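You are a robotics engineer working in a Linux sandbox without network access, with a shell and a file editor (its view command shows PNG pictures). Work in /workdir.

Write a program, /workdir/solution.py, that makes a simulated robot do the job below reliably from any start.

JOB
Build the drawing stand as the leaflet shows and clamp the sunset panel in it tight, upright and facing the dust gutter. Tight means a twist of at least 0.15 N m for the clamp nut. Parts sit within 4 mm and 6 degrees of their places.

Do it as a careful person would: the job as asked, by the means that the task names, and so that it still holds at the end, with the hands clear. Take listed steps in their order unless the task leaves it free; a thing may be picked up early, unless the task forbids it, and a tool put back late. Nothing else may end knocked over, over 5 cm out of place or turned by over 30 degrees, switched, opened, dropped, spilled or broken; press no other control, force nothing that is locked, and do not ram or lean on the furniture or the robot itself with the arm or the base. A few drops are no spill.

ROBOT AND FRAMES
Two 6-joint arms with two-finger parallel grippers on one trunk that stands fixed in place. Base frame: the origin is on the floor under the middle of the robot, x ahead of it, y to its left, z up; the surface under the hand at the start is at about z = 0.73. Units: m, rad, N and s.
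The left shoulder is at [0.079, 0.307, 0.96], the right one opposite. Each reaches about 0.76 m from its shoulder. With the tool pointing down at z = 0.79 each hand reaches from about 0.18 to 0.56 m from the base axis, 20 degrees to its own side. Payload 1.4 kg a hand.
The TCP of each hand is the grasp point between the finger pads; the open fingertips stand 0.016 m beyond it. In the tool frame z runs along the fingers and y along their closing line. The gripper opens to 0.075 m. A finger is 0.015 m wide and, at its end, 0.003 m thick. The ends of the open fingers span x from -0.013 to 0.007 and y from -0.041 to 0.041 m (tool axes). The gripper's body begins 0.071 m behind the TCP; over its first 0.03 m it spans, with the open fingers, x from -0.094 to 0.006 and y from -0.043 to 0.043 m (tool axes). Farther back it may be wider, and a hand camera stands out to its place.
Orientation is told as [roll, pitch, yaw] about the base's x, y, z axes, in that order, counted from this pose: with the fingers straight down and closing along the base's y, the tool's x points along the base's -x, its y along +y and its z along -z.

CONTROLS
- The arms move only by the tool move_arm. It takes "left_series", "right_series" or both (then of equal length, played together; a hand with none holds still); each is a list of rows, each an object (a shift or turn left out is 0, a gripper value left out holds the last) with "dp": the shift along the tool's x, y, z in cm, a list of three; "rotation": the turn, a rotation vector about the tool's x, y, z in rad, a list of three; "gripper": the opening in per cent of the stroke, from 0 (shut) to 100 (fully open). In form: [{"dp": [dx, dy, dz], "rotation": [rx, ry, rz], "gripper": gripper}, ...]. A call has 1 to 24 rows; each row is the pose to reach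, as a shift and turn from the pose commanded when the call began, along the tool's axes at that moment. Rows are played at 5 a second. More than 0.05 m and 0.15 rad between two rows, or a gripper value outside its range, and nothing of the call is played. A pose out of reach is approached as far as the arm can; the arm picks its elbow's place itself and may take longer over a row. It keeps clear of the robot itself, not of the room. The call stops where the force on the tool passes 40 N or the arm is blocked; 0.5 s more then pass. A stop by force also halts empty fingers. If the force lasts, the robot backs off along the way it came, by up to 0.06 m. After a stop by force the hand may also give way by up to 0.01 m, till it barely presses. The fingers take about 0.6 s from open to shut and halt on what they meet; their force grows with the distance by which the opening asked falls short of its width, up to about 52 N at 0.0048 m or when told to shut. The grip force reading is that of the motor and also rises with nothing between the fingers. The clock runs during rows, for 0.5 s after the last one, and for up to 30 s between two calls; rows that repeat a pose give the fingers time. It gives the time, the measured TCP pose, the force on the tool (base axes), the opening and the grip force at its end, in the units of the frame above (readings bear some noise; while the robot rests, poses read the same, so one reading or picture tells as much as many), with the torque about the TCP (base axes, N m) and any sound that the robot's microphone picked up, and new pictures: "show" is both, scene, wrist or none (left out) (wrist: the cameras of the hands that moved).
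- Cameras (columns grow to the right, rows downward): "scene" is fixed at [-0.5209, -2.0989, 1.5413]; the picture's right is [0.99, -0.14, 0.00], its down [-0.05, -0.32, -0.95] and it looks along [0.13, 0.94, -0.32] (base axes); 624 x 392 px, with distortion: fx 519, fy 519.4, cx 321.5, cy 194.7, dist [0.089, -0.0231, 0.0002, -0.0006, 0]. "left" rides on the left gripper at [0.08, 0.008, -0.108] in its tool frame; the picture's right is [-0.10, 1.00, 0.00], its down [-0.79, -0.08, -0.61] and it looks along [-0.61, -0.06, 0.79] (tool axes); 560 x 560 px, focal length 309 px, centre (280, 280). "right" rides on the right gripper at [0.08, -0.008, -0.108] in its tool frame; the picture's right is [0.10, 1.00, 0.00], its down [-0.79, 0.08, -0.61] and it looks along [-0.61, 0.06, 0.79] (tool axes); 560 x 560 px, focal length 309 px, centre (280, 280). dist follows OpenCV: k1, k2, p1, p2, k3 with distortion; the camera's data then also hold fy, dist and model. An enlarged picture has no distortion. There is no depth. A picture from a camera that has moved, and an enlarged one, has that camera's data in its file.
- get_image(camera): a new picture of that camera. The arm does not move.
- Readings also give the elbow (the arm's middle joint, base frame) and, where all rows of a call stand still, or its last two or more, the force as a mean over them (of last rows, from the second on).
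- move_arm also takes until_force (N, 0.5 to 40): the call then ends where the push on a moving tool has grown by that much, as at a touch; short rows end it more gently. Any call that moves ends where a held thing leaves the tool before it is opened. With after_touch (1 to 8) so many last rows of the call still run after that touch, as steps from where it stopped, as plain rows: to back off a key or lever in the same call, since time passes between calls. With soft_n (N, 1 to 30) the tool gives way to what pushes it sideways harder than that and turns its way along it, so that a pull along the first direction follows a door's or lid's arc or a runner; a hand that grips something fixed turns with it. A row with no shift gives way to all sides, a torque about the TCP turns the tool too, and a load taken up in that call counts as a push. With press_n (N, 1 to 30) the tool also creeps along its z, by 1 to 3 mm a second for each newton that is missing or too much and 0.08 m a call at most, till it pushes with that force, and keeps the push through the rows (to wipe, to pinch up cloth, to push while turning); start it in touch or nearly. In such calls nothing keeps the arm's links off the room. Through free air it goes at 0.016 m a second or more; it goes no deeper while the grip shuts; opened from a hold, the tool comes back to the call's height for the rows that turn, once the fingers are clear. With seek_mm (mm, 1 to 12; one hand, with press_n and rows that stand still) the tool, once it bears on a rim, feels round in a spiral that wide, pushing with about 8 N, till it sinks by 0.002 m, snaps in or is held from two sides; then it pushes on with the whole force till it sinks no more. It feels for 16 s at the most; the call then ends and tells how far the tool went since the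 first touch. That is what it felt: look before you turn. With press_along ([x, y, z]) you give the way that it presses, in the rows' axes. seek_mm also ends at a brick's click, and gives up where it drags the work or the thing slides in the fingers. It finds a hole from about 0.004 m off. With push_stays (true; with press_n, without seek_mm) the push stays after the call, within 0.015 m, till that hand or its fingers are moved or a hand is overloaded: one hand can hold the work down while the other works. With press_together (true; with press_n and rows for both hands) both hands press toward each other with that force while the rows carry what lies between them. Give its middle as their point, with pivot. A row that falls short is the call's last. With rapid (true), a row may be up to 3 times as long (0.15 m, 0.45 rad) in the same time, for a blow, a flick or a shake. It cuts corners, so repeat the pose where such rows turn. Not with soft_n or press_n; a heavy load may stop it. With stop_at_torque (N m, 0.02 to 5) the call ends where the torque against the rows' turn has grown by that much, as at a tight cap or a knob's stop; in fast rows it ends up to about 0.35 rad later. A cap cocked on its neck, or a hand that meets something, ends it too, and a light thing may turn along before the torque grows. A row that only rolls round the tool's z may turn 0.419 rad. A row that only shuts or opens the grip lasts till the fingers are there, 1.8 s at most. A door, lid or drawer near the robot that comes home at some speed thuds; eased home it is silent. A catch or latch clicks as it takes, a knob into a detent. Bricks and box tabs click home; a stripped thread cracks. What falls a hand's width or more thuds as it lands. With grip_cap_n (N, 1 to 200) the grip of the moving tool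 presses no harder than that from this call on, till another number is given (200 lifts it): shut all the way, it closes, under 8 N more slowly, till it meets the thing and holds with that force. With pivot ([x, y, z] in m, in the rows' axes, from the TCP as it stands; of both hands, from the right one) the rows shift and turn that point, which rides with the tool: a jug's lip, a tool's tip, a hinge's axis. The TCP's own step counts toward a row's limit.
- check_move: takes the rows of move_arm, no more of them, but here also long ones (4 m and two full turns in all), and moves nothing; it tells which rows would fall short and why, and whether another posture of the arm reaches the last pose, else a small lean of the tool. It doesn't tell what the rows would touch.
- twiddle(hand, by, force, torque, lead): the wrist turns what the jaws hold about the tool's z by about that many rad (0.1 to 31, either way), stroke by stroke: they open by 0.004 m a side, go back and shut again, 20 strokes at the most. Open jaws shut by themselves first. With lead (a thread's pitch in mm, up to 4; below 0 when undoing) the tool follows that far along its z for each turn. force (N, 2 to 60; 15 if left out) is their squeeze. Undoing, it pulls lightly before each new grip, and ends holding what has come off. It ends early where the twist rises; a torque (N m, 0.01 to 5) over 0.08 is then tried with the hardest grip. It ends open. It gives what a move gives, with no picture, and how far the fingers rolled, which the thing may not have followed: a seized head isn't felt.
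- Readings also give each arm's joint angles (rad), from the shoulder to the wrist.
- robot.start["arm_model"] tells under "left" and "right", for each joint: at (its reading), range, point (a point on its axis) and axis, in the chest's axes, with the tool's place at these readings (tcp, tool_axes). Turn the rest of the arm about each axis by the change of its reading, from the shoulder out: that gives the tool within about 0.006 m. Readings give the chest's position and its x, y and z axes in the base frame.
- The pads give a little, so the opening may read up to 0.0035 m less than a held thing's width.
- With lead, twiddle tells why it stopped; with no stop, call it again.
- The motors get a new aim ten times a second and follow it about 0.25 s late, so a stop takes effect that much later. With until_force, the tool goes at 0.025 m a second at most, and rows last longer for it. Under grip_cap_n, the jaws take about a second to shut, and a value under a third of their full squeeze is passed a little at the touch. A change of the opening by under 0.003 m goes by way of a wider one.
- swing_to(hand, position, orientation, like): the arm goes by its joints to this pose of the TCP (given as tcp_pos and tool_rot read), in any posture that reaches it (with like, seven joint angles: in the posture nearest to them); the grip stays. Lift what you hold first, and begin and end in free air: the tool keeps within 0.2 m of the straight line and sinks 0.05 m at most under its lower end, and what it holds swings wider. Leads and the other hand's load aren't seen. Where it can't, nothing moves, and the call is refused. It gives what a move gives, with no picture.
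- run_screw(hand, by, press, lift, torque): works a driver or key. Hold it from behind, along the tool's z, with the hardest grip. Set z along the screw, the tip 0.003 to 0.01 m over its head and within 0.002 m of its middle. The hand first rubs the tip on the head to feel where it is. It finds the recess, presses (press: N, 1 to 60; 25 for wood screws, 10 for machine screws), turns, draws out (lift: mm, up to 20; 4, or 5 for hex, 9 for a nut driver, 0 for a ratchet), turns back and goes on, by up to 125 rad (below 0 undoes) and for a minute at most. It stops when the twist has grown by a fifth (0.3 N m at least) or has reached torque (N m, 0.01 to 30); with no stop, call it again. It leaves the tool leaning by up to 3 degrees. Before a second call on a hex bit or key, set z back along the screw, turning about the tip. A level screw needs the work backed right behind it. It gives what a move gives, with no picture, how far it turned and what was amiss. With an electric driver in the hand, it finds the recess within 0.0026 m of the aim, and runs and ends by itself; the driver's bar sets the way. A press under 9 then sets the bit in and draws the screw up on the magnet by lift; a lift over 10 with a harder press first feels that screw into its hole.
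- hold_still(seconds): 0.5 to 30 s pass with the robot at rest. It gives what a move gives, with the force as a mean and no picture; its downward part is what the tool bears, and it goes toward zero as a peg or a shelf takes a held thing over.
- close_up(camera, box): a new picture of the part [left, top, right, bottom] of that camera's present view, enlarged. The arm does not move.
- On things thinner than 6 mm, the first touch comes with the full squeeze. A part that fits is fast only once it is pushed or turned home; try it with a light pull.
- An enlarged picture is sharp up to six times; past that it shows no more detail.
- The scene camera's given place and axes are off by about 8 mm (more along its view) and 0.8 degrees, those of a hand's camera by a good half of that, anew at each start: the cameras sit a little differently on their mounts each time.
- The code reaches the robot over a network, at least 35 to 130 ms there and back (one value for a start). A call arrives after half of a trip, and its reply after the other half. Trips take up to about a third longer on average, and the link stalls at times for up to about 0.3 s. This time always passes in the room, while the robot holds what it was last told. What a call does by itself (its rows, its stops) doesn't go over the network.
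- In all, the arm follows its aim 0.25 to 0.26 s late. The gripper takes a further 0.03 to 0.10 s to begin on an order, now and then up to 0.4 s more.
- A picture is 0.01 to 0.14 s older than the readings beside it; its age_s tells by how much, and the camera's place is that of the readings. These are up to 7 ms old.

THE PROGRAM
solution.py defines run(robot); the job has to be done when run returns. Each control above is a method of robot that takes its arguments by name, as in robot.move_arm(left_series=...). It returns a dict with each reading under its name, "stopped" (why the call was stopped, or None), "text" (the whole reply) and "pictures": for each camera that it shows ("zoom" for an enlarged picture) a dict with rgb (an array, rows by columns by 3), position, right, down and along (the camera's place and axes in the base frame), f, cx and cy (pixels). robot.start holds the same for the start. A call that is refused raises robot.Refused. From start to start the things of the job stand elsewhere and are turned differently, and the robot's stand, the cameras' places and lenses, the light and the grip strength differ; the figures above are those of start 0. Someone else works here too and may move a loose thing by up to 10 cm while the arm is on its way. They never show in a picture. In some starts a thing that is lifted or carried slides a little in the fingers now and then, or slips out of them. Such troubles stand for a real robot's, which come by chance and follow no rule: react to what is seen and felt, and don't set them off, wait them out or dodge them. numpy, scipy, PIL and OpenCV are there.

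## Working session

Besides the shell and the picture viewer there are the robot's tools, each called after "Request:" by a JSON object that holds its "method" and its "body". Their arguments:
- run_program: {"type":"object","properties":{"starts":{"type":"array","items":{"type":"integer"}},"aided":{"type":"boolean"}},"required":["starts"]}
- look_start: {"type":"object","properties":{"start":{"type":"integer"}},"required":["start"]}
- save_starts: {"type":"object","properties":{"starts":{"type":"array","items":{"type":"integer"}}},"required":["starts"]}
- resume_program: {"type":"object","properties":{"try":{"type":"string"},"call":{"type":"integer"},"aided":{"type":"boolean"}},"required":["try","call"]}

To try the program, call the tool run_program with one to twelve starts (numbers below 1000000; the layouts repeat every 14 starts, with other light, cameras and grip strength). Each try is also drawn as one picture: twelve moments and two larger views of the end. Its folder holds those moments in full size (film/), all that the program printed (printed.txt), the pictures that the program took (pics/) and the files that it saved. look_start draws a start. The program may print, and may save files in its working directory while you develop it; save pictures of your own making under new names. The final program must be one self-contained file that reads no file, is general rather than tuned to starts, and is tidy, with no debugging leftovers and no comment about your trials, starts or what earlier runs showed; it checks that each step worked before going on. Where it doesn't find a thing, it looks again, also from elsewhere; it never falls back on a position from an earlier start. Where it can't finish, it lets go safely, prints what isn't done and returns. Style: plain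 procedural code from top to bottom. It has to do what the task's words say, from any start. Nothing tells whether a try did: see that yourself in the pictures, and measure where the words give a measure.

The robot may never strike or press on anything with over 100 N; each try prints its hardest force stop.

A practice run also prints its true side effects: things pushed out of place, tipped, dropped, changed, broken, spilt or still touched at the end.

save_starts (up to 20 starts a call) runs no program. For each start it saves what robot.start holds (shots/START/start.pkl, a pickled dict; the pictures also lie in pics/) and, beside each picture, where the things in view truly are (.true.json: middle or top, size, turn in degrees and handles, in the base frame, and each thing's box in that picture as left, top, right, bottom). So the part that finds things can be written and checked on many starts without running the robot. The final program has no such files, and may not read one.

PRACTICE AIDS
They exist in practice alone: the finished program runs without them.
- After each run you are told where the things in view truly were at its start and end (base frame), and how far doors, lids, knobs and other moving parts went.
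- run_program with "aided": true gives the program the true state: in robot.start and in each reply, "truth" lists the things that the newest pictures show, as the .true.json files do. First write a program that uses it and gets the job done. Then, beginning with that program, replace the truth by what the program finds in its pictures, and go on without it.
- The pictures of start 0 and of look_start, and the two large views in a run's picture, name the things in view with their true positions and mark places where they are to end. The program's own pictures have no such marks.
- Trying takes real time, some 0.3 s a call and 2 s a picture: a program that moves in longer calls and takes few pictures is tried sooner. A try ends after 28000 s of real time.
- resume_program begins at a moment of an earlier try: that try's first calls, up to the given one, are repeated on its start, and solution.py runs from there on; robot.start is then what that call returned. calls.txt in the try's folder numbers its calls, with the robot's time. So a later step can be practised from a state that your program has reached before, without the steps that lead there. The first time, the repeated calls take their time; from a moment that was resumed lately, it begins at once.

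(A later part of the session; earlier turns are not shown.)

```bash
cd /workdir && cat src/p5*.py src/p6*.py
```

```text
# ---------------------------------------------------------------- keeping clear

PLATFORM = np.array([[[-0.2, 0.185], [-0.42, 0.42], [0.83, 0.89]]])
TABLE = np.array([[[-1, 2], [-2, 2], [0, TABLE_Z]]])
# In the drawing board's frame: the leaflet that stands on it, and the other kit with its leaflet beside it.
NEIGHBOURS = np.array([[-340, 100, 278 + 24 * k, 480, 0, 80 + 66 * k] for k in range(4)]
                      + [[-1200, -425, 20, 400, 0, 55], [-1200, -590, 0, 400, 0, 170], [-1200, -430, 260, 480, 0, 280]]
                      ).reshape(-1, 3, 2) * MM
# Balls (x, y, z, radius) that cover the links, by link.
ARM_BALLS = {1: np.array([[0, 0, z, 45] for z in (70, 140, 210, 264)]) * MM,
             2: np.array([[x, 0, min(x, 60), 40] for x in (50, 100, 150, 200, 245)]) * MM,
             3: np.array([[37, 0, 30, 36], [74, 0, 0, 36], [74, 0, 60, 40]]) * MM,
             6: np.array([[-44, 0, z, 33] for z in (-100, -130, -160, -185)]
                         + [[x, y, -76, 17] for x in (-79, -56, -32, -9) for y in (-44, -15, 15, 44)]
                         + [[x, 0, -119, 15] for x in (0, 30, 60)] + [[87, y, -119, 19] for y in (-8, 8)]) * MM}
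FINGER_BALLS = np.array([[x, thick / 2, min(z, 14.5), thick / 2] for z, back, thick in zip(FINGER_Z, FINGER_BACK, FINGER_THICK)
                         for x in np.linspace(back + thick / 2, 7 - thick / 2, 3)]) * MM
ARMS_GAP = 0.015


def finger_balls(width):
    finger = FINGER_BALLS + [0, width / 2, 0, 0]
    return np.r_[finger, finger * [1, -1, 1, 1]]


def thing_balls(thing):
    """Points all through a thing, as balls without size."""
    axes = [np.linspace(low, high, int((high - low) / 0.03) + 2) for low, high in thing.shape.bounds]
    return np.array(list(itertools.product(*axes, [0.0])))


def moved_balls(T, balls):
    middles = apply(T, balls[:, :3])
    return np.concatenate([middles, np.broadcast_to(balls[:, 3:], middles.shape[:-1] + (1,))], -1)


def arm_balls(hand, joints, width, load=None):
    frames = true_chain(hand, joints)
    parts = [moved_balls(frames[link], balls) for link, balls in ARM_BALLS.items()]
    parts.append(moved_balls(frames[6], finger_balls(width)))
    if load:
        parts.append(moved_balls(frames[6] @ load.pose, thing_balls(load)))
    return np.concatenate(parts, -2)


def box_distance(points, boxes):
    beyond = abs(points[..., None, :] - boxes.mean(2)) - np.ptp(boxes, axis=2) / 2
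    return (norm(np.maximum(beyond, 0), axis=-1) + np.minimum(beyond.max(-1), 0)).min(-1)


def gap_to(balls, solids):
    """The least distance of each set of balls from solids (poses with boxes); beyond 5 cm it is only a bound."""
    least = np.ones(balls.shape[:-2])
    for T, boxes in solids:
        points = (balls[..., :3] - T[:3, 3]) @ T[:3, :3]
        gap = box_distance(points, np.c_[boxes[:, :, 0].min(0), boxes[:, :, 1].max(0)][None]) - balls[..., 3]
        near = gap < 0.05
        if len(boxes) > 1 and near.any():
            gap[near] = box_distance(points[near], boxes) - balls[..., 3][near]
        least = np.minimum(least, gap.min(-1))
    return least


def gap_between(balls, others):
    apart = norm(balls[..., :, None, :3] - others[..., None, :, :3], axis=-1)
    return (apart - balls[..., :, None, 3] - others[..., None, :, 3]).min((-1, -2))


def held_by(w, hand):
    return next((thing for thing in known(w) if thing.carrier is hand), None)


def solids(w, without=()):
    """All that stands still, but for the things with these names."""
    found = [(np.eye(4), PLATFORM), (np.eye(4), TABLE)]
    found += [(place_of(t), t.shape.boxes) for t in known(w) if not is_hand(t.carrier) and t.name not in without]
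    if w.things["board"].pose is not None:
        found.append((place_of(w.things["board"]), NEIGHBOURS))
    return found


def clearance(w, hand, joints):
    """How far the arm, with what it holds, keeps from everything at each row of joint readings."""
    other = other_hand(w, hand)
    balls = arm_balls(hand, joints, hand.width, held_by(w, hand))
    others = arm_balls(other, other.joints, other.width, held_by(w, other))
    return np.minimum(gap_to(balls, solids(w)), gap_between(balls, others) - ARMS_GAP)


JOINT_LEVER = np.array([0.45, 0.45, 0.4, 0.25, 0.2, 0.13])


def free_route(w, hand, goal, gap):
    """Postures, from the present one to the goal, between which the joints can turn evenly and keep the gap; or None."""
    ends = np.array([hand.joints, goal])
    end_gaps = clearance(w, hand, ends) - 0.002
    tools = true_chain(hand, ends)[6]
    raised = [shift(z=up) @ T @ shift(z=-back) for T in tools for up in (0, 0.04, 0.09, 0.15, 0.21) for back in (0, 0.06, 0.12)]
    raised, room = joints_for(hand, np.array(raised))
    near = np.repeat(raised, 3, 0) + w.random.normal(size=(3 * len(raised), 6)) * 0.15
    far = ends[0] + w.random.random((90, 1)) * (ends[1] - ends[0]) + w.random.normal([0, -0.3, -0.2, 0, 0, 0], 0.4, (90, 6))
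    spare = np.r_[raised[room > 0], np.clip(np.r_[near, far], JOINT_LOW + 0.15, JOINT_HIGH - 0.15)]
    nodes = np.r_[ends, spare[clearance(w, hand, spare) > min(gap, *end_gaps)]]
    length = norm((nodes[:, None] - nodes) * JOINT_LEVER, axis=2)
    cost, passed = length + 0.05, set()

    def blocked(way):
        from_ends = norm((way[:, None] - ends) * JOINT_LEVER, axis=2)
        return (clearance(w, hand, way) < np.minimum(gap, (end_gaps + 0.05 * from_ends).min(1))).any()

    for _ in range(400):
        before = dijkstra(cost, indices=1, return_predecessors=True)[1]
        if before[0] < 0:
            break
        route = [0]
        while route[-1] != 1:
            route.append(before[route[-1]])
        for i, j in zip(route, route[1:]):
            way = np.linspace(nodes[i], nodes[j], int(length[i, j] / 0.012) + 4)
            if (i, j) not in passed and (blocked(way[2::5]) or blocked(way)):
                cost[[i, j]] *= 1.02
                cost[:, [i, j]] *= 1.02
                cost[i, j] = cost[j, i] = 0
                break
            passed.add((i, j))
        else:
            return nodes[route]
    return None


# ---------------------------------------------------------------- moving

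STROKE = 0.075
STIFFNESS = np.array([300, 300, 250, 14, 14, 11])
SHAKE = np.outer([1, -0.85, 0.7, -0.55, 0.4, -0.2, 0], [3, 5, -6, 14, -14, 12]) * 1e-3


def take_reading(w, reading):
    w.reading = reading
    for hand in w.hands:
        note_joints(w, hand, read_pose(reading, hand.name))
        hand.width = reading[hand.name + "_grip_width"]


def aimed_joints(hand):
    return solve_chain(hand.shoulder, hand.aim)[0]


def aimed_pose(hand):
    """Where the tool would truly be if nothing held it back."""
    return true_chain(hand, aimed_joints(hand))[6]


def play(w, moves, opening=None, **options):
    """Play rows of joint readings, given as (hand, rows) pairs of equal length. Tells why it stopped, or None."""
    for first in range(0, len(moves[0][1]), 24):
        series, aims = {}, {}
        for hand, rows in moves:
            aims[hand.name] = chain(hand.shoulder, np.array(rows[first:first + 24]))[6]
            grip = {} if opening is None else {"gripper": float(np.clip(100 * opening / STROKE, 0, 100))}
            series[hand.name + "_series"] = [{"dp": (100 * x[:3]).tolist(), "rotation": x[3:].tolist(), **grip}
                                             for x in untwist(inv(hand.aim) @ aims[hand.name])]
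        take_reading(w, w.robot.move_arm(**series, **options))
        for hand, _ in moves:
            hand.aim = read_pose(w.reading, hand.name) if w.reading["stopped"] else aims[hand.name][-1]
        if w.reading["stopped"]:
            break
    return w.reading["stopped"]


def evenly(hand, postures, pace):
    """Rows through these postures, starting at the present aim, with the tool moving `pace` metres a row at most."""
    rows = [aimed_joints(hand)]
    for goal in postures:
        fine = chain(hand.shoulder, np.linspace(rows[-1], goal, 9))[6]
        steps = untwist(inv(fine[:-1]) @ fine[1:])
        longest = 8 * max(norm(steps[:, :3], axis=1).max(), norm(steps[:, 3:], axis=1).max() / 3)
        rows += list(np.linspace(rows[-1], goal, int(longest / pace) + 2)[1:])
    return rows[1:]


def go_through(w, hand, postures, pace, exactly=False, opening=None):
    """Move through free air. To end exactly, a dying shake frees the joints from their friction."""
    rows = evenly(hand, postures, pace)
    stopped = play(w, [(hand, rows + list(rows[-1] + SHAKE if exactly else []))], opening)
    off = untwist(inv(hand.aim) @ read_pose(w.reading, hand.name))
    if exactly or norm(off[:3]) > 0.004 or norm(off[3:]) > 0.025:
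        hand.aim = hand.aim @ twist(off * (0.6 if norm(off[:3]) < 0.002 else 1))
    if stopped or norm(off[:3]) > 0.02 or norm(off[3:]) > 0.1:
        raise Failed(f"the {hand.name} arm did not get there ({stopped or 'it fell short'})")


def travel(w, hand, joints, opening=None):
    """Go to a posture by a way that touches nothing."""
    if norm((joints - hand.joints) * JOINT_LEVER) > 0.003:
        routes = (free_route(w, hand, joints, gap) for gap in (0.015, 0.01, 0.005))
        route = next((route for route in routes if route is not None), None)
        if route is None:
            raise Failed(f"the {hand.name} arm has no free way")
        go_through(w, hand, route[1:], 0.03 if held_by(w, hand) else 0.043)
    if opening is not None and abs(opening - hand.width) > 0.002:
        set_grip(w, hand, opening)


def postures_for(hand, poses):
    joints, room = joints_for(hand, np.array(poses))
    if room.min() < -0.02:
        raise Failed(f"a pose is out of the {hand.name} arm's reach")
    return joints


def straight(A, B):
    step = untwist(inv(A) @ B)
    return between(A, B, int(max(norm(step[:3]) / 0.02, norm(step[3:]) / 0.1)) + 1)


def glide(w, hand, T, pace=0.02, exactly=False, opening=None):
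    """Take the tool straight to the pose T."""
    go_through(w, hand, postures_for(hand, straight(tool_pose(hand), T)), pace, exactly, opening)


def settle(w, hand, T, points, tolerance):
    """Correct the tool by its readings until these points (tool frame) are where they would be with it at T."""
    for _ in range(10):
        miss = (apply(tool_pose(hand), points) - apply(T, points)) * [1, 1, 0.6]
        if norm(miss, axis=1).max() < tolerance:
            break
        glide(w, hand, T, 0.008, True)
        tolerance *= 1.08


def ease(w, hand, poses, tremor=0.5, **options):
    """Aim the tool at these poses, a row each, whether or not something holds it back. A tremor keeps the joints free."""
    rows = postures_for(hand, poses)
    rows[:-1] += tremor * SHAKE[0] * (-1) ** np.arange(len(rows) - 1)[:, None]
    return play(w, [(hand, rows)], **options)


def bearing(hand, poses, point, forces):
    """Rows that hold the tool at these poses while a point of it (tool frame) bears on something with these forces."""
    rows = postures_for(hand, poses)
    frames = true_chain(hand, rows)
    at = frames[6][:, :3, :3] @ point + frames[6][:, :3, 3]
    torques = [(F[:, :3, axis] * np.cross(at - F[:, :3, 3], forces)).sum(1) for F, axis in zip(frames, JOINT_AXES)]
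    return rows + np.transpose(torques) / STIFFNESS


def set_grip(w, hand, opening, **options):
    play(w, [(hand, [aimed_joints(hand)])], opening, **options)


def park(w, hand):
    travel(w, hand, np.array([0.35 * hand.side, -0.35, 0.2, 1.25, 0, 0]), STROKE)


# ---------------------------------------------------------------- looking

def take_view(w, hand, zoom_on=None):
    """A new picture, enlarged round the given points of the room if they fill only a small part of it."""
    picture = None
    if zoom_on is not None:
        lens = w.robot.start["pictures"][hand.name]
        size, seen = len(lens["rgb"]), apply(inv(camera_pose(hand)), zoom_on)
        uv = lens["f"] * seen[:, :2] / np.maximum(seen[:, 2:], 0.01) + [lens["cx"], lens["cy"]]
        side = int(max(np.ptp(uv, axis=0).max() + 50, 160))
        if side < 0.8 * size:
            left, top = np.clip((uv.min(0) + uv.max(0) - side) / 2, 0, size - side).astype(int).tolist()
            picture = w.robot.close_up(camera=hand.name, box=[left, top, left + side, top + side])["pictures"]["zoom"]
    picture = picture or w.robot.get_image(camera=hand.name)["pictures"][hand.name]
    note_joints(w, hand, picture_pose(picture) @ inv(hand.given_mount))
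    return new_view(hand, picture)


def loosen(w, thing, scale=1.0):
    """Allow for the thing having slid in the fingers, or having been pushed where it stands."""
    if is_hand(thing.carrier):
        add_doubt(w, thing, scale * np.array([0.006, 0.0015, 0.006, 0.03, 0.15, 0.03]), tool_pose(thing.carrier))
    else:
        add_doubt(w, thing, scale * np.array([0.01, 0.01, 0.002, 0.02, 0.02, 0.08]))


def follow_things(w, view, wanted=()):
    """Fit all known things in a view, the surest first. Gives the fits, with `good` set on those learnt from.

    A wanted thing that does not fit well is searched for farther from where it should be.
    """
    def sureness(thing):
        points = visible_edges(view, thing.shape, as_seen(w, view.hand, thing)[0], [])[0]
        return len(points) / (1e-6 + w.cov.diagonal()[thing.at:thing.at + 6] @ [1, 1, 1, 0.01, 0.01, 0.01]) ** 0.25

    fits = {}
    for thing in sorted(known(w), key=sureness, reverse=True):
        fit = fit_thing(w, view, thing)
        if fit and fit.count >= 25:
            if thing.name in wanted and (fit.share < 0.65 or fit.support < 0.4 or fit.surprise > 25):
                cov = w.cov.copy()
                loosen(w, thing)
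                wider = fit_thing(w, view, thing)
                if wider and wider.share > 0.55 and wider.merit > fit.merit + 0.03:
                    fit = wider
                else:
                    w.cov = cov
            fits[thing.name] = fit
            fit.good = fit.share > 0.55 and fit.support > 0.25 and fit.surprise < (35 if thing.name in wanted else 18)
            if fit.good:
                learn(w, fit.G, fit.change, fit.information)
    return fits


def look(w, hand, *wanted, zoom_on=None):
    """Take a picture and learn from it. Tells whether it showed all the wanted things."""
    names = {thing.name for thing in wanted}
    fits = follow_things(w, take_view(w, hand, zoom_on), names)
    return names <= {name for name, fit in fits.items() if fit.good}


def corners(thing, T=None):
    return apply(place_of(thing) if T is None else T, np.array(list(itertools.product(*thing.shape.bounds))))


def middle(thing):
    return corners(thing).mean(0)


def doubt_left(w, hand, joints, spot, things):
    """How unsure the things' places near a spot would still be after a picture from this posture."""
    lens, present = w.robot.start["pictures"][hand.name], hand.joints
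    view = SimpleNamespace(f=lens["f"], centre=np.array([lens["cx"], lens["cy"]]), size=len(lens["rgb"]))
    hand.joints, variance = joints, 0
    for thing in things:
        T, information = inv(camera_pose(hand)) @ place_of(thing), np.diag(np.repeat([0.003, 0.01], 3) ** -2.0)
        points, along = visible_edges(view, thing.shape, T, sight_blockers(w, hand, thing))
        if len(points) >= 35:
            J = edge_jacobian(view, T, points, edge_normals(view, T, points, along)[1])
            J = np.sqrt(edge_weights(J, along))[:, None] * J @ adjoint(inv(place_of(thing)) @ frame(spot))
            information += J.T @ J
        variance += inv(information).diagonal()[:3].sum()
    hand.joints = present
    return math.sqrt(variance)


def go_to_see(w, hand, spot, things):
    """Bring a camera to where it sees the things near a spot well. Tells whether there was such a place."""
    bearing, rise, roll, reach, dip = w.random.uniform([-PI, 0.1, -1.3, 0.16, 0.1], [PI, 1.45, 1.3, 0.34, 0.5], (6000, 5)).T
    cameras = frame(spot) @ turn(Z, bearing) @ turn(X, PI / 2 + rise) @ turn(Z, roll) @ shift(z=-reach)
    joints, room = joints_for(hand, cameras @ turn(X, -dip) @ inv(hand.mount))
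    joints = joints[room > 0.08][:600]
    joints = joints[clearance(w, hand, joints) > 0.03][:50]
    for posture in sorted(joints, key=lambda posture: doubt_left(w, hand, posture, spot, things))[:3]:
        try:
            travel(w, hand, posture)
            return True
        except Failed:
            continue
    return False


SURVEY = np.array([[-0.7, -0.15, -0.05, 1.42, 0, -0.5], [-0.3, 0.35, -0.15, 1.25, -0.15, 1.3], [-0.35, 0.28, 0.08, 0.7, -0.7, 0.7],
                   [-0.55, 0.4, -0.7, 1.42, 0.15, -0.4], [0.2, 0.35, -0.65, 1.42, 0, 0.1], [0.3, -0.2, 0.15, 1.42, 0, 0]])


def mirrored(hand, joints):
    return joints * [hand.side, 1, 1, 1, hand.side, hand.side]
```

```bash
cd /workdir && cat src/p7*.py src/p8*.py src/p9*.py
```

```text
# ---------------------------------------------------------------- taking things and putting them down

def grips_at(point, closing, width, depths, cost=0.0):
    """Tool poses in a thing's frame that pinch it at a point (mm), closing along a level direction, from all round."""
    about, depth, flip = (v.ravel() for v in np.meshgrid(np.radians(np.arange(0, 360, 5)), depths, (0, PI)))
    tools = frame(np.array(point) * MM) @ turn(Z, closing + flip) @ turn(Y, about) @ DOWN @ shift(z=(depth - 16) * MM)
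    return [SimpleNamespace(tool=T, width=width * MM, cost=cost + 0.06 * (max(depths) - d)) for T, d in zip(tools, depth)]


def grip_table(grips, upright=0.6):
    """Grips as arrays. `upright` is the cost of a radian between the fingers and the thing's own downward direction."""
    tools = np.array([g.tool for g in grips])
    return SimpleNamespace(tools=tools, widths=np.array([g.width for g in grips]),
                           costs=np.array([g.cost for g in grips]) + upright * np.arccos(np.clip(-tools[:, 2, 2], -1, 1)))


GRIPS = {
    "post": grip_table([g for s in (-1, 1) for g in grips_at((0, 0, 85 * s), PI / 2, 18, (6, 7), 0.3)
                        + grips_at((0, 0, 64 * s), PI / 2, 26, (5, 7)) + grips_at((0, 0, 45 * s), PI / 2, 26, (5, 7))], 0),
    "ledge": grip_table([g for x in (0, -15, 15, -30, 30, -44, 44) for g in grips_at((x, 0, 16), 0, 36, (5, 10), abs(x) / 100)]),
    "gutter": grip_table([g for x in (0, -25, 25, -55, 55) for g in grips_at((x, 0, 14), 0, 34, (4, 7), abs(x) / 60)]),
    "rail": grip_table([g for x in (0, -20, 20, -40, 40) for g in grips_at((x, 0, 14), 0, 22, (5, 10), abs(x) / 60)]
                       + [g for a in range(6) for g in grips_at((0, 0, 38), a * PI / 6, 6, (5, 10), 3)]),
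    "clamp": grip_table([g for y in (0, -12, 12) for g in grips_at((0, y, 17), PI / 2, 50, (6, 10), abs(y) / 40)]
                        + [g for x in (0, -12, 12) for g in grips_at((x, 0, 15), 0, 53, (6, 10), abs(x) / 40)]),
    "nut": grip_table([g for a in range(12) for g in grips_at((0, 0, 9), a * PI / 12, 28, (4, 6))]),
}
SYMMETRIES = {"post": [np.eye(4), turn(X, PI), turn(Y, PI), turn(Z, PI)], "gutter": [np.eye(4), turn(Z, PI)],
              "rail": [np.eye(4), turn(Z, PI)], "nut": list(turn(Z, np.arange(24) * PI / 12))}
RESTING = {"post": shift(z=0.009) @ turn(X, PI / 2)}
# The hand may come at a light thing askew (about the vertical, and leaning sideways): it turns as the fingers shut.
SKEWS = np.array(list(itertools.product((0, -0.15, 0.15, -0.3, 0.3, -0.45, 0.45), (0, -0.15, 0.15, -0.3, 0.3))))
LET_GO = {"gutter": 0.007}
IN_HAND = [0.002, 0.001, 0.002, 0.02, 0.04, 0.02]
NUDGED = [0.002, 0.002, 0.0002, 0.002, 0.002, 0.015]
JUST_PUT = [0.003, 0.003, 0.001, 0.01, 0.01, 0.03]


def backed_off(tools, distance):
    """The same tool poses, drawn back between straight up and along the fingers."""
    way = [0, 0, 1] - tools[..., :3, 2] - tools[..., 2:3, 1] * tools[..., :3, 1]
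    return frame(distance * way / norm(way, axis=-1, keepdims=True).clip(0.1)) @ tools


def reach_cost(hand, *stages):
    """The cost of nearing a joint's limit, for tool poses given stage by stage; infinite where out of reach."""
    room = np.min([joints_for(hand, tools)[1] for tools in stages], 0)
    return np.where(room > 0.02, 6 * np.maximum(0.15 - room, 0), np.inf)


def touch_cost(w, hand, costs, openings, without, *stages):
    """Add to finite costs that of coming near anything with the open hand; infinite where it would touch."""
    costs, around = costs.copy(), solids(w, without)
    fingers = len(finger_balls(0))
    for tools, opening in itertools.product(stages, np.unique(openings)):
        chosen = np.isfinite(costs) & (openings == opening)
        if chosen.any():
            balls = arm_balls(hand, joints_for(hand, tools[chosen])[0], min(opening, STROKE))
            arm_gap, finger_gap = gap_to(balls[:, :-fingers], around), gap_to(balls[:, -fingers:], around)
            costs[chosen] += np.where(np.minimum(arm_gap, finger_gap) > 0.0012, 50 * np.maximum(0.012 - arm_gap, 0), np.inf)
    return costs


def ways_to_take(w, hand, thing, T, chosen, skews=SKEWS):
    """For each chosen grip on a thing at T: the least cost of taking it so, the tool pose, and the opening."""
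    grips = GRIPS[thing.kind]
    square = T @ grips.tools[chosen]
    ways = SimpleNamespace(costs=np.full(len(square), np.inf), tools=square.copy(), openings=np.zeros(len(square)))
    for swivel, lean in skews:
        if 4 * abs(swivel) + 6 * abs(lean) > ways.costs.min(initial=np.inf) + 0.7:
            continue
        tips = frame((square @ shift(z=0.01))[:, :3, 3])
        tools = shift(z=0.02 * abs(lean)) @ tips @ turn(Z, swivel) @ inv(tips) @ square
        tools = tools @ shift(z=0.01) @ turn(X, lean) @ shift(z=-0.01)
        reach = grips.costs[chosen] + 4 * abs(swivel) + 6 * abs(lean) + reach_cost(hand, tools, backed_off(tools, 0.05))
        for play_room, extra in ((0.024, 0), (0.012, 0.5)):
            openings = grips.widths[chosen] * (1 + swivel ** 2) + play_room + 0.02 * abs(swivel)
            costs = np.where((reach + extra < ways.costs) & (tools[:, 2, 2] < 0), reach + extra, np.inf)
            costs = touch_cost(w, hand, costs, openings, (), tools, backed_off(tools, 0.02), backed_off(tools, 0.05))
            better = costs < ways.costs
            ways.costs[better], ways.tools[better], ways.openings[better] = costs[better], tools[better], openings[better]
    return ways


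def cost_to_put(w, hand, thing, T, chosen, height):
    """The cost, for each chosen grip, of lowering a thing to T from this height and letting go."""
    grips = GRIPS[thing.kind]
    tools = T @ grips.tools[chosen]
    stages = tools, shift(z=height) @ tools, backed_off(tools, 0.03)
    openings = grips.widths[chosen] + LET_GO.get(thing.kind, 0.012)
    return touch_cost(w, hand, reach_cost(hand, *stages), openings, [thing.name], *stages)


def outline_gap(thing, poses, T, bounds):
    """How far, seen from above, a thing at each of these poses stays from a box at T."""
    ours = corners(thing, poses)[..., :2]
    theirs = apply(T, np.array(list(itertools.product(*bounds))))[:, :2]
    axes = np.concatenate([poses[:, :2, :3], np.broadcast_to(T[:2, :3], (len(poses), 2, 3))], 2) + 1e-9
    axes = axes / norm(axes, axis=1, keepdims=True)
    a, b = ours @ axes, theirs @ axes
    return np.maximum(a.min(1) - b.max(1), b.min(1) - a.max(1)).max(1)


def free_room(w, thing, poses):
    """How far, seen from above, a thing at each of these poses stays from all other things."""
    around = [(place_of(t), t.shape.bounds) for t in known(w) if t is not thing and t.kind != "board"]
    around += [(place_of(w.things["board"]), box) for box in NEIGHBOURS]
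    return np.min([outline_gap(thing, poses, *other) for other in around], 0)


def resting_places(w, thing):
    """Poses in which a thing can lie flat on the table or on the board, clear of the others and of the building site."""
    board, base = w.things["board"], w.things["base"]
    x, y, yaw = (v.ravel() for v in np.meshgrid(np.arange(0.25, 0.54, 0.035), np.arange(-0.54, 0.5, 0.045), np.arange(12) * PI / 6))
    poses = shift(x, y, TABLE_Z) @ turn(Z, yaw) @ RESTING.get(thing.kind, np.eye(4))
    on_board = apply(inv(place_of(board)), corners(thing, poses))
    on_board = ((abs(on_board[..., 0]) < 0.36) & (on_board[..., 1] > 0.01)).all(1)
    poses[on_board, 2, 3] += BOARD_Z - TABLE_Z
    flat = on_board | (outline_gap(thing, poses, place_of(board), board.shape.bounds) > 0.012)
    room = np.minimum(free_room(w, thing, poses), outline_gap(thing, poses, building_site(w), base.shape.bounds) - 0.01)
    return poses[flat & (room > 0.025)]


def best_move(takes, put_costs, chosen, goal):
    """The cheapest pairing of taking and putting, given both for each hand."""
    moves = []
    for (hand, ways), costs, indices in zip(takes, put_costs, chosen):
        if len(indices):
            k = np.argmin(ways.costs[indices] + costs)
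            grip = indices[k]
            moves.append(SimpleNamespace(hand=hand, grip=grip, tool=ways.tools[grip], opening=ways.openings[grip],
                                         cost=ways.costs[grip] + costs[k], goal=goal))
    return min(moves, key=lambda move: move.cost, default=SimpleNamespace(cost=np.inf))


def plan_move(w, thing, goal=None, height=0.03, allowed=True):
    """How to bring a thing to a goal with one of the allowed grips: at once (`final`) or by way of a resting place.

    Without a goal, the thing is only put out of the way.
    """
    grips = GRIPS[thing.kind]
    takes = [(hand, ways_to_take(w, hand, thing, place_of(thing), slice(None))) for hand in w.hands]
    takeable = [np.flatnonzero(np.isfinite(ways.costs)) for _, ways in takes]
    best, final_costs = SimpleNamespace(cost=np.inf), np.full((2, len(grips.costs)), np.inf)
    fitting = np.flatnonzero(np.broadcast_to(allowed, grips.costs.shape))
    for symmetry in [] if goal is None else SYMMETRIES.get(thing.kind, [np.eye(4)]):
        costs = [cost_to_put(w, hand, thing, goal @ symmetry, fitting, height) for hand in w.hands]
        final_costs[:, fitting] = np.minimum(final_costs[:, fitting], costs)
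        best = min(best, best_move(takes, costs, [fitting] * 2, goal @ symmetry), key=lambda move: move.cost)
    best.final = True
    if best.cost < 2.5:
        return best
    places = resting_places(w, thing)
    takeable = [indices[np.argsort(ways.costs[indices])[:40]] for indices, (_, ways) in zip(takeable, takes)]
    onward = [np.argsort(costs + grips.costs)[:min(30, np.isfinite(costs).sum())] for costs in final_costs]

    def rough(choices, costs):
        by_hand = [reach_cost(hand, places[:, None] @ grips.tools[k[::3]]) + c[k[::3]]
                   for hand, k, c in zip(w.hands, choices, costs)]
        return np.concatenate(by_hand, 1).min(1, initial=20)

    distance = norm(places[:, :2, 3] - (place_of(thing) if goal is None else goal)[:2, 3], axis=1)
    guess = distance + 2 * rough(takeable, [ways.costs for _, ways in takes]) + rough(onward, final_costs + grips.costs)
    for k in np.argsort(guess + w.random.random(len(guess)) * 0.3)[:25]:
        costs = [cost_to_put(w, hand, thing, places[k], indices, 0.04) for hand, indices in zip(w.hands, takeable)]
        move = best_move(takes, costs, takeable, places[k])
        later = [ways_to_take(w, hand, thing, places[k], indices, SKEWS[:1]).costs + costs[indices]
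                 for hand, indices, costs in zip(w.hands, onward, final_costs)]
        move.cost, move.final = move.cost + 1.5 + distance[k] + np.concatenate(later).min(initial=20), False
        best = min(best, move, key=lambda m: m.cost)
    if not np.isfinite(best.cost):
        raise Failed(f"no hand can take the {thing.name} where it lies")
    return best


def take(w, thing, move):
    """Close a hand on a thing as planned, looking on the way, and lift it."""
    hand, grips = move.hand, GRIPS[thing.kind]
    aim = inv(place_of(thing)) @ move.tool
    park(w, other_hand(w, hand))
    travel(w, hand, postures_for(hand, backed_off(move.tool, 0.05)), STROKE)
    for distance in (0.02, 0):
        add_doubt(w, thing, NUDGED)
        if not look(w, hand, thing):
            raise Failed(f"the {thing.name} is not where it was")
        glide(w, hand, backed_off(place_of(thing) @ aim, distance), 0.008, distance == 0, move.opening)
    set_grip(w, hand, 0)
    if abs(hand.width - grips.widths[move.grip] + 0.001) > 0.004:
        glide(w, hand, backed_off(tool_pose(hand), 0.04), 0.005, opening=move.opening)
        raise Failed(f"the fingers missed the {thing.name}")
    assume(w, thing, hand, tool_pose(hand) @ inv(grips.tools[move.grip]), IN_HAND, tool_pose(hand))
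    glide(w, hand, backed_off(tool_pose(hand), 0.05), 0.01)
    if not look(w, hand, thing):
        raise Failed(f"the {thing.name} is not in the hand")


def let_go(w, thing, carrier, doubt, back=0.04):
    hand = thing.carrier
    assume(w, thing, carrier, place_of(thing), doubt)
    set_grip(w, hand, hand.width + LET_GO.get(thing.kind, 0.012) + 0.001)
    glide(w, hand, backed_off(tool_pose(hand), back), 0.01)


def put_down(w, thing, goal):
    hand = thing.carrier
    travel(w, hand, postures_for(hand, shift(z=0.035) @ goal @ inv(thing.pose)))
    look(w, hand, thing)
    glide(w, hand, shift(z=0.001) @ goal @ inv(thing.pose), 0.006)
    let_go(w, thing, None, JUST_PUT)
    look(w, hand, thing)


# ---------------------------------------------------------------- the stand

SEATS = {"post 1": shift(-0.07, 0.04, 0.105), "post 2": shift(0.07, 0.04, 0.105), "ledge": shift(0, 0.012, 0.03),
         "gutter": shift(0, -0.035, 0.0255), "rail": shift(0, 0.04, 0.18), "panel": shift(0, 0.022, 0.0385),
         "clamp": shift(0, 0.0324, 0.19), "nut": shift(0, 0.04, 0.212)}


def building_site(w):
    """On the table before the drawing board, the gutter's recess towards the robot: there the hands reach every step."""
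    board = place_of(w.things["board"])
    edge = board[:3, 3] + board[:3, 0] * (-0.1 - board[1, 3]) / board[1, 0]
    return shift(min(edge[0] - 0.072, 0.325), -0.1, TABLE_Z) @ turn(Z, heading(board))


def peg_grip(base_pose, peg, yaw, tilt):
    """Tool poses that pinch one of the base's pegs (-1 or 1) with the fingertips."""
    spot = base_pose @ shift(0.08 * peg, 0.005, 0.0375)
    return spot @ turn(Z, yaw) @ turn(Y, -tilt) @ DOWN @ shift(-0.001 - 0.003 * tilt, 0, -0.0105)


def carry_way(A, B):
    """The base's poses as it is lifted at A, carried over the other parts and lowered at B."""
    over = [shift(*T[:2, 3], 0.795) @ turn(Z, heading(T)) for T in (A, B)]
    return np.array([A, over[0], *between(*over, 5), B])


def plan_carry(w, goal):
    """For each hand its peg, its tilt and its yaws along the way, to carry the base to a goal; None if there are none."""
    way = carry_way(place_of(w.things["base"]), goal)
    yaw, roll, tilt = (v.ravel() for v in np.meshgrid(np.arange(18) * PI / 9, (-1.2, -0.6, 0, 0.6, 1.2), (0, 0.3, 0.6)))
    yaws = yaw + np.array([0, 0, 0.2, 0.4, 0.6, 0.8, 1, 1])[:, None] * roll
    plans = []
    for left_peg in (-1, 1):
        if (way[:, 1, 0] * left_peg).min() < -0.45:
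            continue
        options = []
        for hand in w.hands:
            tools = peg_grip(way[:, None], left_peg * hand.side, yaws, tilt)
            costs = reach_cost(hand, *tools) + 0.3 * abs(roll) + 1.5 * tilt
            costs = touch_cost(w, hand, costs, np.full(len(costs), 0.02), ["base"], *tools[[0, 1, 3, 5, 7]])
            best = np.argsort(costs)[:25]
            balls = arm_balls(hand, joints_for(hand, tools[:, best])[0], 0)[..., :-len(finger_balls(0)), :]
            options.append((best, costs[best], balls))
        (lefts, left_costs, left_balls), (rights, right_costs, right_balls) = options
        gap = np.min([gap_between(a[:, None], b) for a, b in zip(left_balls, right_balls)], 0)
        total = left_costs[:, None] + right_costs + np.where(gap > ARMS_GAP, 60 * np.maximum(0.04 - gap, 0), np.inf)
        i, j = np.unravel_index(total.argmin(), total.shape)
        if np.isfinite(total[i, j]):
            plans.append((total[i, j], [(left_peg * hand.side, yaws[:, k], tilt[k]) for hand, k in zip(w.hands, (lefts[i], rights[j]))]))
    return min(plans, key=lambda plan: plan[0])[1] if plans else None


def move_both(w, poses, pace, opening=None):
    """Take both tools together, in straight pieces, through their lists of poses."""
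    poses = [[aimed_pose(hand), *way] for hand, way in zip(w.hands, poses)]
    rows = [[], []]
    for k in range(1, len(poses[0])):
        steps = np.array([untwist(inv(way[k - 1]) @ way[k]) for way in poses])
        count = int(max(norm(steps[:, :3], axis=1).max(), norm(steps[:, 3:], axis=1).max() / 5) / pace) + 1
        for own, hand, way in zip(rows, w.hands, poses):
            own += list(postures_for(hand, between(way[k - 1], way[k], count)))
    return play(w, list(zip(w.hands, rows)), opening)


def carry_base(w, goal, plan):
    base = w.things["base"]

    def grips(way):
        return [peg_grip(way, peg, yaws, tilt) for peg, yaws, tilt in plan]

    for hand in w.hands:
        park(w, hand)
    for hand, tools in zip(w.hands, grips(place_of(base))):
        travel(w, hand, postures_for(hand, shift(z=0.03) @ tools[0]), 0.03)
    add_doubt(w, base, NUDGED)
    if not all([look(w, hand, base) for hand in w.hands]):
        raise Failed("the base is not where it was")
    ways = grips(carry_way(place_of(base), shift(z=0.001) @ goal))
    move_both(w, [way[:1] for way in ways], 0.006)
    move_both(w, [way[:1] for way in ways], 0.006, 0)
    move_both(w, [way[1:2] for way in ways], 0.008)
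    move_both(w, [way[2:-1] for way in ways], 0.015)
    move_both(w, [way[-1:] for way in ways], 0.006)
    move_both(w, [way[-1:] for way in ways], 0.006, 0.03)
    assume(w, base, None, goal, [0.004, 0.004, 0.003, 0.04, 0.04, 0.04])
    move_both(w, [shift(z=0.05) @ way[-1:] for way in ways], 0.015)
    for hand in w.hands:
        look(w, hand)


# ---------------------------------------------------------------- fitting the parts

# How far above its seat each part first meets the stand, and how far off it may be at that moment.
ENTRY = {"post": 0.02, "ledge": 0.014, "gutter": 0.0045, "rail": 0.02, "panel": 0.0155, "clamp": 0.025, "nut": 0.015}
LEEWAY = {"post": 0.001, "ledge": 0.001, "gutter": 0.0007, "rail": 0.001, "panel": 0.001, "clamp": 0.0007, "nut": 0.0007}


def seat_of(w, thing):
    """Where the thing belongs in the base's frame, turned (if it is symmetric) the way nearest to how it is now."""
    seats = SEATS[thing.name] @ SYMMETRIES.get(thing.kind, [np.eye(4)])
    return seats[norm(untwist(inv(place_of(thing)) @ place_of(w.things["base"]) @ seats)[:, 3:], axis=1).argmin()]


def meeting_points(thing, seat):
    """Points, in the thing's frame, where it meets the stand."""
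    if thing.kind in ("clamp", "nut"):
        return apply(inv(seat), SEATS["nut"][:3, 3] + 0.008 * np.array([[1, 0, 0], [-1, 0, 0]]))
    return corners(thing, np.eye(4))[np.argsort(corners(thing, seat)[:, 2])[:4]]


def seat_miss(w, thing, seat):
    """How far these points are from their places, in the base's axes."""
    points = meeting_points(thing, seat)
    return apply(inv(place_of(w.things["base"])) @ place_of(thing), points) - apply(seat, points)


def above_seat(w, thing, seat, height, front=0.0):
    """The tool pose that holds the thing this high above its seat."""
    return place_of(w.things["base"]) @ shift(0, -front, height) @ seat @ inv(thing.pose)


def joint_spot(w, thing):
    seat = SEATS[thing.name]
    return apply(place_of(w.things["base"]) @ seat, meeting_points(thing, seat)).mean(0) + [0, 0, ENTRY[thing.kind]]


def look_from_both(w, hand, thing):
    """Look at the thing and the stand with the hand that fits it and, enlarged, with the other one."""
    base, around = w.things["base"], joint_spot(w, thing) + 0.06 * np.r_[np.eye(3), -np.eye(3)]
    look(w, hand, thing, base)
    return look(w, other_hand(w, hand), thing, base, zoom_on=np.r_[corners(thing), around])


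def bring_over_seat(w, thing, seat):
    hand, entry = thing.carrier, ENTRY[thing.kind]
    front = 0.04 if thing.kind in ("ledge", "panel") else 0
    travel(w, hand, postures_for(hand, above_seat(w, thing, seat, entry + 0.018, front)))
    loosen(w, thing, 0.3)
    if not look(w, hand, thing):
        raise Failed(f"the {thing.name} is no longer held as it was")
    glide(w, hand, above_seat(w, thing, seat, entry + 0.008), 0.008, True)
    stand = [t for t in known(w) if t.kind == "base" or t.carrier is w.things["base"]]
    go_to_see(w, other_hand(w, hand), joint_spot(w, thing), [thing, stand[0]], camera_pose(hand)[:3, 3])
    look_from_both(w, hand, thing)


def lower(w, hand, depth):
    ease(w, hand, shift(z=-np.linspace(0, depth, 9)[1:]) @ aimed_pose(hand))


def enter_seat(w, thing, seat):
    hand, entry = thing.carrier, ENTRY[thing.kind]
    for attempt in range(10):
        points = apply(thing.pose, meeting_points(thing, seat))
        settle(w, hand, above_seat(w, thing, seat, entry + 0.0025), points, 0.7 * LEEWAY[thing.kind])
        look_from_both(w, hand, thing)
        say('miss', seat_miss(w, thing, seat).ravel() * 1e3)
        if abs(seat_miss(w, thing, seat)[:, :2]).max() > LEEWAY[thing.kind] * (1 + 0.15 * attempt):
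            continue
        lower(w, hand, 0.009)
        say('lowered', seat_miss(w, thing, seat).ravel() * 1e3)
        if seat_miss(w, thing, seat)[:, 2].max() < entry - 0.003:
            return
        look_from_both(w, hand, thing)
        say('stuck', seat_miss(w, thing, seat).ravel() * 1e3)
        lower(w, hand, -0.009)
    raise Failed(f"the {thing.name} does not enter its seat")


def fit_part(w, thing, seat):
    hand = thing.carrier
    bring_over_seat(w, thing, seat)
    enter_seat(w, thing, seat)
    lower(w, hand, seat_miss(w, thing, seat)[:, 2].max() + 0.002)
    say('home', seat_miss(w, thing, seat).ravel() * 1e3)
    let_go(w, thing, w.things["base"], JUST_PUT)
    look_from_both(w, hand, thing)
```

```bash
cd /workdir && cat dev/harness.py dev/e1.py dev/e2.py dev/ed.py dev/lg.py dev/ov.py dev/common.py dev/pm.py; ls runs; df -h . | tail -1; du -sh runs
```

```text
# ======== DEV HARNESS
import pickle,time,os,traceback,sys
from PIL import Image
cv2.setNumThreads(1)
np.set_printoptions(precision=1,suppress=True,linewidth=200)
DEV=SimpleNamespace(n=0,log=None,truth={},t0=time.time(),w=None)
def say(*a):
    if DEV.log is None: DEV.log=open('dev.txt','w')
    print('%d'%DEV.n,*a,file=DEV.log,flush=True)
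class Proxy:
    def __init__(s,robot): s.r=robot;s.start=robot.start;s.Refused=robot.Refused
    def __getattr__(s,name):
        def call(**k):
            DEV.n+=1
            r=getattr(s.r,name)(**k)
            for t in r.get('truth') or []: DEV.truth[t['name']]=t
            if name in('move_arm','twiddle','hold_still'):
                hs=[h for h in('left','right') if h+'_series' in k or k.get('hand')==h]
                extra=[l for l in r['text'].split('\n') if not l.startswith(('left_','right_','chest','time_s','left joints','right joints'))]
                say(' mv',*['%s%d p%s F%s M%s w%.1f g%.0f'%(h[0],len(k.get(h+'_series',[])),np.array(r[h+'_tcp_pos'])*1e3,np.array(r[h+'_force']),r[h+'_moment'],r[h+'_grip_width']*1e3,r[h+'_gripper_force']) for h in hs],{a:b for a,b in k.items() if 'series' not in a} or '',r['stopped'] or '',' | '.join(extra)[:300])
            return r
        return call
def overlay(w,view,z=2):
    im=cv2.resize(view.picture['rgb'],None,fx=z,fy=z,interpolation=cv2.INTER_CUBIC)
    for t in known(w):
        T=as_seen(w,view.hand,t)[0];P,A=visible_edges(view,t.shape,T,sight_blockers(w,view.hand,t))
        for a in project(view,apply(T,P)): cv2.circle(im,tuple((((a+.5)*z-.5)*16).astype(int)),16,(0,0,255) if t.carrier is None else (0,255,0),-1,cv2.LINE_AA,4)
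    return im
def dump(w):
    return pickle.dumps({k:v for k,v in vars(w).items() if k not in('robot','reading')})
_follow=follow_things
def follow_things(w,view,*a,**k):
    before=dump(w)
    fits=_follow(w,view,*a,**k)
    say('LOOK',view.hand.name[0],'f%.0f'%view.f,*['%s%s %d,%d/%.0f/%d'%('' if f.good else '!',n.replace(' ',''),100*f.share,100*f.support,f.surprise,f.count) for n,f in fits.items()])
    os.makedirs('ov',exist_ok=True)
    pickle.dump((before,dump(w),view.hand.name,{**{k:v for k,v in view.picture.items() if k!='rgb'},'sum':view.picture['rgb'][::40,::40].sum()}),open('ov/%03d.pkl'%DEV.n,'wb'))
    return fits
def checkpoint(w,tag):
    pickle.dump((dump(w),w.robot.start,DEV.n),open('ck_%s.pkl'%tag.replace(' ',''),'wb'));say('CHECKPOINT',tag,'real %.0fs'%(time.time()-DEV.t0))
def restore(robot,path):
    d,start,DEV.n=pickle.load(open(path,'rb'));w=SimpleNamespace(**pickle.loads(d));w.reading=robot.start;w.robot=Proxy(robot);w.robot.start=start
    for t in w.things.values(): t.shape=SHAPES[t.name]
    return w
def true_pose(t):
    n=t['name'];c=np.array(t['centre']);yaw=np.radians(t['yaw'])
    if n=='stand post': return frame(c)@turn(Z,yaw)@turn(X,PI/2)
    T=frame(c)@turn(Z,yaw)@shift(z=-t['size'][2]/2)
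    if n=='drawing board': T=T@shift(y=-.245);T[2,3]=.73
    return T
NAMES={'stand base':'base','head rail':'rail','grooved ledge':'ledge','dust gutter':'gutter','sunset panel':'panel','panel clamp':'clamp','clamp nut':'nut','slotted block':'block','drawing board':'board'}
def truth_poses(truth):
    out={};k=1
    for t in truth:
        if t['name']=='stand post': out['post %d'%k]=true_pose(t);k+=1
        elif t['name'] in NAMES: out[NAMES[t['name']]]=true_pose(t)
    P=out['panel'].copy()
    P[2,3]=.739;out.setdefault('block',P@shift(y=-.002));P=P.copy();P[2,3]=.73;out.setdefault('board',P@shift(-.2,.023-.245))
    return out
def aided_start(robot):
    w=new_world(Proxy(robot))
    for n,T in truth_poses(robot.start['truth']).items():
        assume(w,w.things[n],None,T,[.003,.003,.0003,.001,.001,.02] if n in('board','block') else [.003,.003,.003,.07,.07,.02])
    for hand in w.hands: park(w,hand)
    for hand in w.hands:
        for a in SURVEY:
            travel(w,hand,mirrored(hand,a));v=take_view(w,hand)
            if a[0]==SURVEY[0,0]: follow_fingers(w,v)
            follow_things(w,v)
    return w
def off(w,t): return untwist(inv(place_of(w.things["base"])@seat_of(w,t))@place_of(t))*1e3
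def run(robot):
    try: experiment(robot)
    except Exception: say(traceback.format_exc());print(traceback.format_exc()[-600:])
def restore_ov(robot,run,n):
    _,start,_=pickle.load(open(sorted(__import__('glob').glob('../%s/ck_*.pkl'%run))[0],'rb'));DEV.n=n
    w=SimpleNamespace(**pickle.loads(pickle.load(open('../%s/ov/%03d.pkl'%(run,n),'rb'))[1]));w.reading=robot.start;w.robot=Proxy(robot);w.robot.start=start
    for t in w.things.values(): t.shape=SHAPES[t.name]
    return w
def torques(w,hand):
    F=chain(hand.shoulder,hand.joints);p=F[6][:3,3];f=np.array(w.reading[hand.name+'_force']);m=np.array(w.reading[hand.name+'_moment'])
    return np.array([T[:3,a]@(m+np.cross(p-T[:3,3],f)) for T,a in zip(F,JOINT_AXES)])
def do(w,n):
    t=w.things[n];base=w.things['base'];g=GRIPS[t.kind]
    for k in range(3):
        m=plan_move(w,t,place_of(base)@SEATS[n],ENTRY[t.kind]+.018,allowed=(g.tools[:,2,2]<-.999) if n=='nut' else g.widths>.01);seat=inv(place_of(base))@m.goal
        try: take(w,t,m)
        except Failed as e:
            say(e);T=truth_poses(list(DEV.truth.values())+[]);raise
        say('in hand',untwist(t.pose@g.tools[m.grip])*1e3,untwist(g.tools[m.grip]@DOWN)*1e3,m.cost,m.final)
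        if m.final: break
        put_down(w,t,m.goal)
    checkpoint(w,'took'+n)
    fit_part(w,t,seat);say('RESULT',n,off(w,t));checkpoint(w,n)
def experiment(robot):
    w=aided_start(robot);checkpoint(w,'survey')
    site=building_site(w);carry_base(w,site,plan_carry(w,site));checkpoint(w,'base')
    for n in ['post 1','post 2','ledge','gutter','rail']: do(w,n)
def ramp(keys):
    keys=np.array(keys,float);t=np.cumsum(keys[:,0])
    return np.array([np.interp(np.arange(t[0],t[-1]+1),t,c) for c in keys[:,1:].T]).T
def experiment(robot):
    w=restore_ov(robot,'018_start4',156);t=w.things['post 2'];hand=t.carrier;seat=seat_of(w,t);base=w.things['base']
    glide(w,hand,shift(z=.008)@tool_pose(hand),.004);loosen(w,t,.3);loosen(w,base,.1);look_from_both(w,hand,t)
    for sx,sy in [(1,1),(1,-1),(-1,1),(-1,-1)]*2:
        pivot=shift(*(SEATS[t.name][:2,3]+[.009*sx,.005*sy]),.03);sg=np.array([sx,sy,1])
        def pose(k): return place_of(base)@pivot@twist(np.c_[k[:,[0,0,1]]*sg*MM,k[:,2:3]*[-.2*sy,.12*sx,0]])@inv(pivot)@shift(z=.02)@seat@inv(t.pose)
        #        n  xy  z  tilt Fxy Fz
        k=ramp([[0,-3,2,1,0,0],[4,-3,-2,1,0,-1.5],[5,0,-2.5,1,2,-2.5],[2,0,-2.5,1,2.5,-2.5],[8,0,-3,0,2.5,-2.5],[4,0,-5,0,0,-2]])
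        P=pose(k);pt=(inv(P[-1])@place_of(base)@pivot)[:3,3]
        if joints_for(hand,P)[1].min()<.03: say('unreachable',sx,sy);continue
        settle(w,hand,P[0],pt[None],.001);m0=seat_miss(w,t,seat).mean(0)*1e3
        rows=bearing(hand,P,pt,k[:,[3,3,4]]*sg@place_of(base)[:3,:3].T);rows[:-1]+=.6*SHAKE[0]*(-1)**np.arange(len(rows)-1)[:,None]
        ms=[]
        for a,b in((0,5),(5,12),(12,20),(20,24)): play(w,[(hand,rows[a:b])]);ms.append(seat_miss(w,t,seat).mean(0)*1e3)
        say(sx,sy,m0,*ms,w.reading['right_force'],'IN' if ms[-1][2]<17 else '')
        if ms[-1][2]<17:
            hand.aim=read_pose(w.reading,hand.name);play(w,[(hand,list(aimed_joints(hand)+SHAKE))]);say('relaxed',seat_miss(w,t,seat).mean(0)*1e3)
        play(w,[(hand,postures_for(hand,shift(z=np.array([-.006,-.003,0,.003,.006]))@above_seat(w,t,seat,.02)))])
        loosen(w,t,.1);look(w,hand,t)
def sub(path,*pairs):
    path='/workdir/'+(path if '/' in path else __import__('glob').glob('src/'+path+'*',root_dir='/workdir')[0]);s=open(path).read()
    for a,b in zip(pairs[::2],pairs[1::2]):
        assert s.count(a)==1,(s.count(a),a);s=s.replace(a,b)
    open(path,'w').write(s)
def fn(path,name,new):
    import re
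    path='/workdir/'+(path if '/' in path else __import__('glob').glob('src/'+path+'*',root_dir='/workdir')[0]);s=open(path).read()
    m=re.search(r'^def %s\(.*?(?=\n\n\n|\Z)'%name,s,re.S|re.M);assert m,name
    open(path,'w').write(s[:m.start()]+new.strip('\n')+s[m.end()+(0 if new.strip() else 3):])
# lg.py RUN from to [names...]: compact log
import sys,glob,re
d=glob.glob('/workdir/runs/%s*'%sys.argv[1]);d=[x for x in d if x.endswith(sys.argv[1])] or d;a,b=int(sys.argv[2]),int(sys.argv[3]);names=sys.argv[4:]
mv='-m' in names
for l in open(d[0]+'/dev.txt'):
    m=re.match(r'(\d+) ',l)
    if m: n=int(m.group(1))
    if not a<=n<=b: continue
    if ' mv ' in l and not mv and not re.search('heard|stop|touch',l): continue
    if ' LOOK ' in l and 'all' not in names:
        p=l.split();l=' '.join(p[:4]+[x+' '+y for x,y in zip(p[4::2],p[5::2]) if x.strip('!') in names])+'\n'
    print(re.sub(r' +',' ',l).replace('[ ','[')[:260].rstrip())
# ov.py RUN n1 n2 ... [-c cols] [-s size] [-raw]: overlays of pictures
from common import *
from PIL import Image
exec(open('/workdir/dev/harness.py').read().split('def overlay')[1].split('def dump')[0].join(['def overlay','']))
def load(run,n,after=True):
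    d=glob.glob('/workdir/runs/%s*'%run)[0]
    b,a,h,p=pickle.load(open(d+'/ov/%03d.pkl'%n,'rb'));w=SimpleNamespace(**pickle.loads(a if after else b))
    for t in w.things.values(): t.shape=SHAPES[t.name]
    w.robot=SimpleNamespace(start={'pictures':{k:dict(f=309,cx=280,cy=280,rgb=np.zeros((560,560,3))) for k in('left','right')}})
    fs=[f for f in glob.glob(d+'/pics/*.json') if np.allclose(json.load(open(f)).get('position',0),p['position'],atol=2e-4) and abs(json.load(open(f))['f']-p['f'])<.2]
    p['rgb']=np.array(Image.open([f for f in sorted(fs) if np.array(Image.open(f.replace('.json','.png')).convert('RGB'))[::40,::40].sum()==p.get('sum')][0].replace('.json','.png')).convert('RGB'))
    return w,new_view(w.hands[h=='right'],p)
if __name__=='__main__':
    a=sys.argv[2:];o={'-c':2,'-s':800}
    raw='-raw' in a
    if raw:a.remove('-raw')
    for k in o:
        if k in a: i=a.index(k);o[k]=int(a[i+1]);del a[i:i+2]
    ims=[]
    for n in a:
        w,v=load(sys.argv[1],int(n));im=cv2.resize(v.picture['rgb'],None,fx=2,fy=2,interpolation=cv2.INTER_CUBIC) if raw else overlay(w,v)
        cv2.putText(im,n,(10,40),0,1.3,(255,0,0),3);ims.append(im)
    mont(ims,o['-c'],'/workdir/tmp/a.png',o['-s'])
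import glob,pickle,sys,time,json,copy
import numpy as np
np.set_printoptions(precision=2,suppress=True,linewidth=170)
for f in sorted(glob.glob('/workdir/src/p[0-9]*.py')): exec(compile(open(f).read(),f,'exec'))
from mont import mont
def true_pose(t):
    n=t['name'];c=np.array(t['centre']);yaw=np.radians(t['yaw'])
    if n=='stand post': return frame(c)@turn(Z,yaw)@turn(X,PI/2)
    T=frame(c)@turn(Z,yaw)@shift(z=-t['size'][2]/2)
    if n=='drawing board': T=T@shift(y=-.245);T[2,3]=.73
    return T
NAMES={'stand base':'base','head rail':'rail','grooved ledge':'ledge','dust gutter':'gutter','sunset panel':'panel','panel clamp':'clamp','clamp nut':'nut','slotted block':'block','drawing board':'board'}
def truth_poses(truth):
    out={};k=1
    for t in truth:
        if t['name']=='stand post': out['post %d'%k]=true_pose(t);k+=1
        elif t['name'] in NAMES: out[NAMES[t['name']]]=true_pose(t)
    P=out['panel'].copy()
    P[2,3]=.739;out.setdefault('block',P@shift(y=-.002));P=P.copy();P[2,3]=.73;out.setdefault('board',P@shift(-.2,.023-.245))
    return out
def survey(s):
    return pickle.load(open(glob.glob('/workdir/runs/01[01]_start%d/log.pkl'%s)[0],'rb'))
def overlay(w,view,z=2,things=None,box=None):
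    im=cv2.resize(view.picture['rgb'],None,fx=z,fy=z,interpolation=cv2.INTER_CUBIC)
    for t in things or known(w):
        T=as_seen(w,view.hand,t)[0];P,A=visible_edges(view,t.shape,T,sight_blockers(w,view.hand,t))
        for a in project(view,apply(T,P)): cv2.circle(im,tuple((((a+.5)*z-.5)*16).astype(int)),14,(0,0,255),-1,cv2.LINE_AA,4)
    if box is not None: im=im[max(0,box[1]*z):box[3]*z,max(0,box[0]*z):box[2]*z]
    return im
def ck(run,tag):
    d,start,n=pickle.load(open(glob.glob('/workdir/runs/%s*'%run)[0]+'/ck_%s.pkl'%tag,'rb'));w=SimpleNamespace(**pickle.loads(d));w.robot=SimpleNamespace(start=start)
    for t in w.things.values(): t.shape=SHAPES[t.name]
    return w
# pm.py cols size files...
import sys;from mont import *
mont([np.array(Image.open(f).convert('RGB')) for f in sys.argv[3:]],int(sys.argv[1]),'/workdir/tmp/a.png',int(sys.argv[2]))
002_start1
003_start1
004_start1
005_start1
005_start2
006_start1
006_start11
006_start3
007_start1
008_start1
009_start12
009_start2
010_start0
010_start1
010_start2
010_start3
010_start4
010_start5
010_start6
011_start10
011_start11
011_start12
011_start13
011_start7
011_start8
011_start9
012_start0
012_start9
013_start0
014_start0
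015_start0
016_start0
017_start0
017_start4
017_start9
018_start0
018_start4
019_start4
020_start4
021_start4
022_start4
023_start4
/dev/vda        252G  3.3G   78G   5% /
1.9G	runs
```

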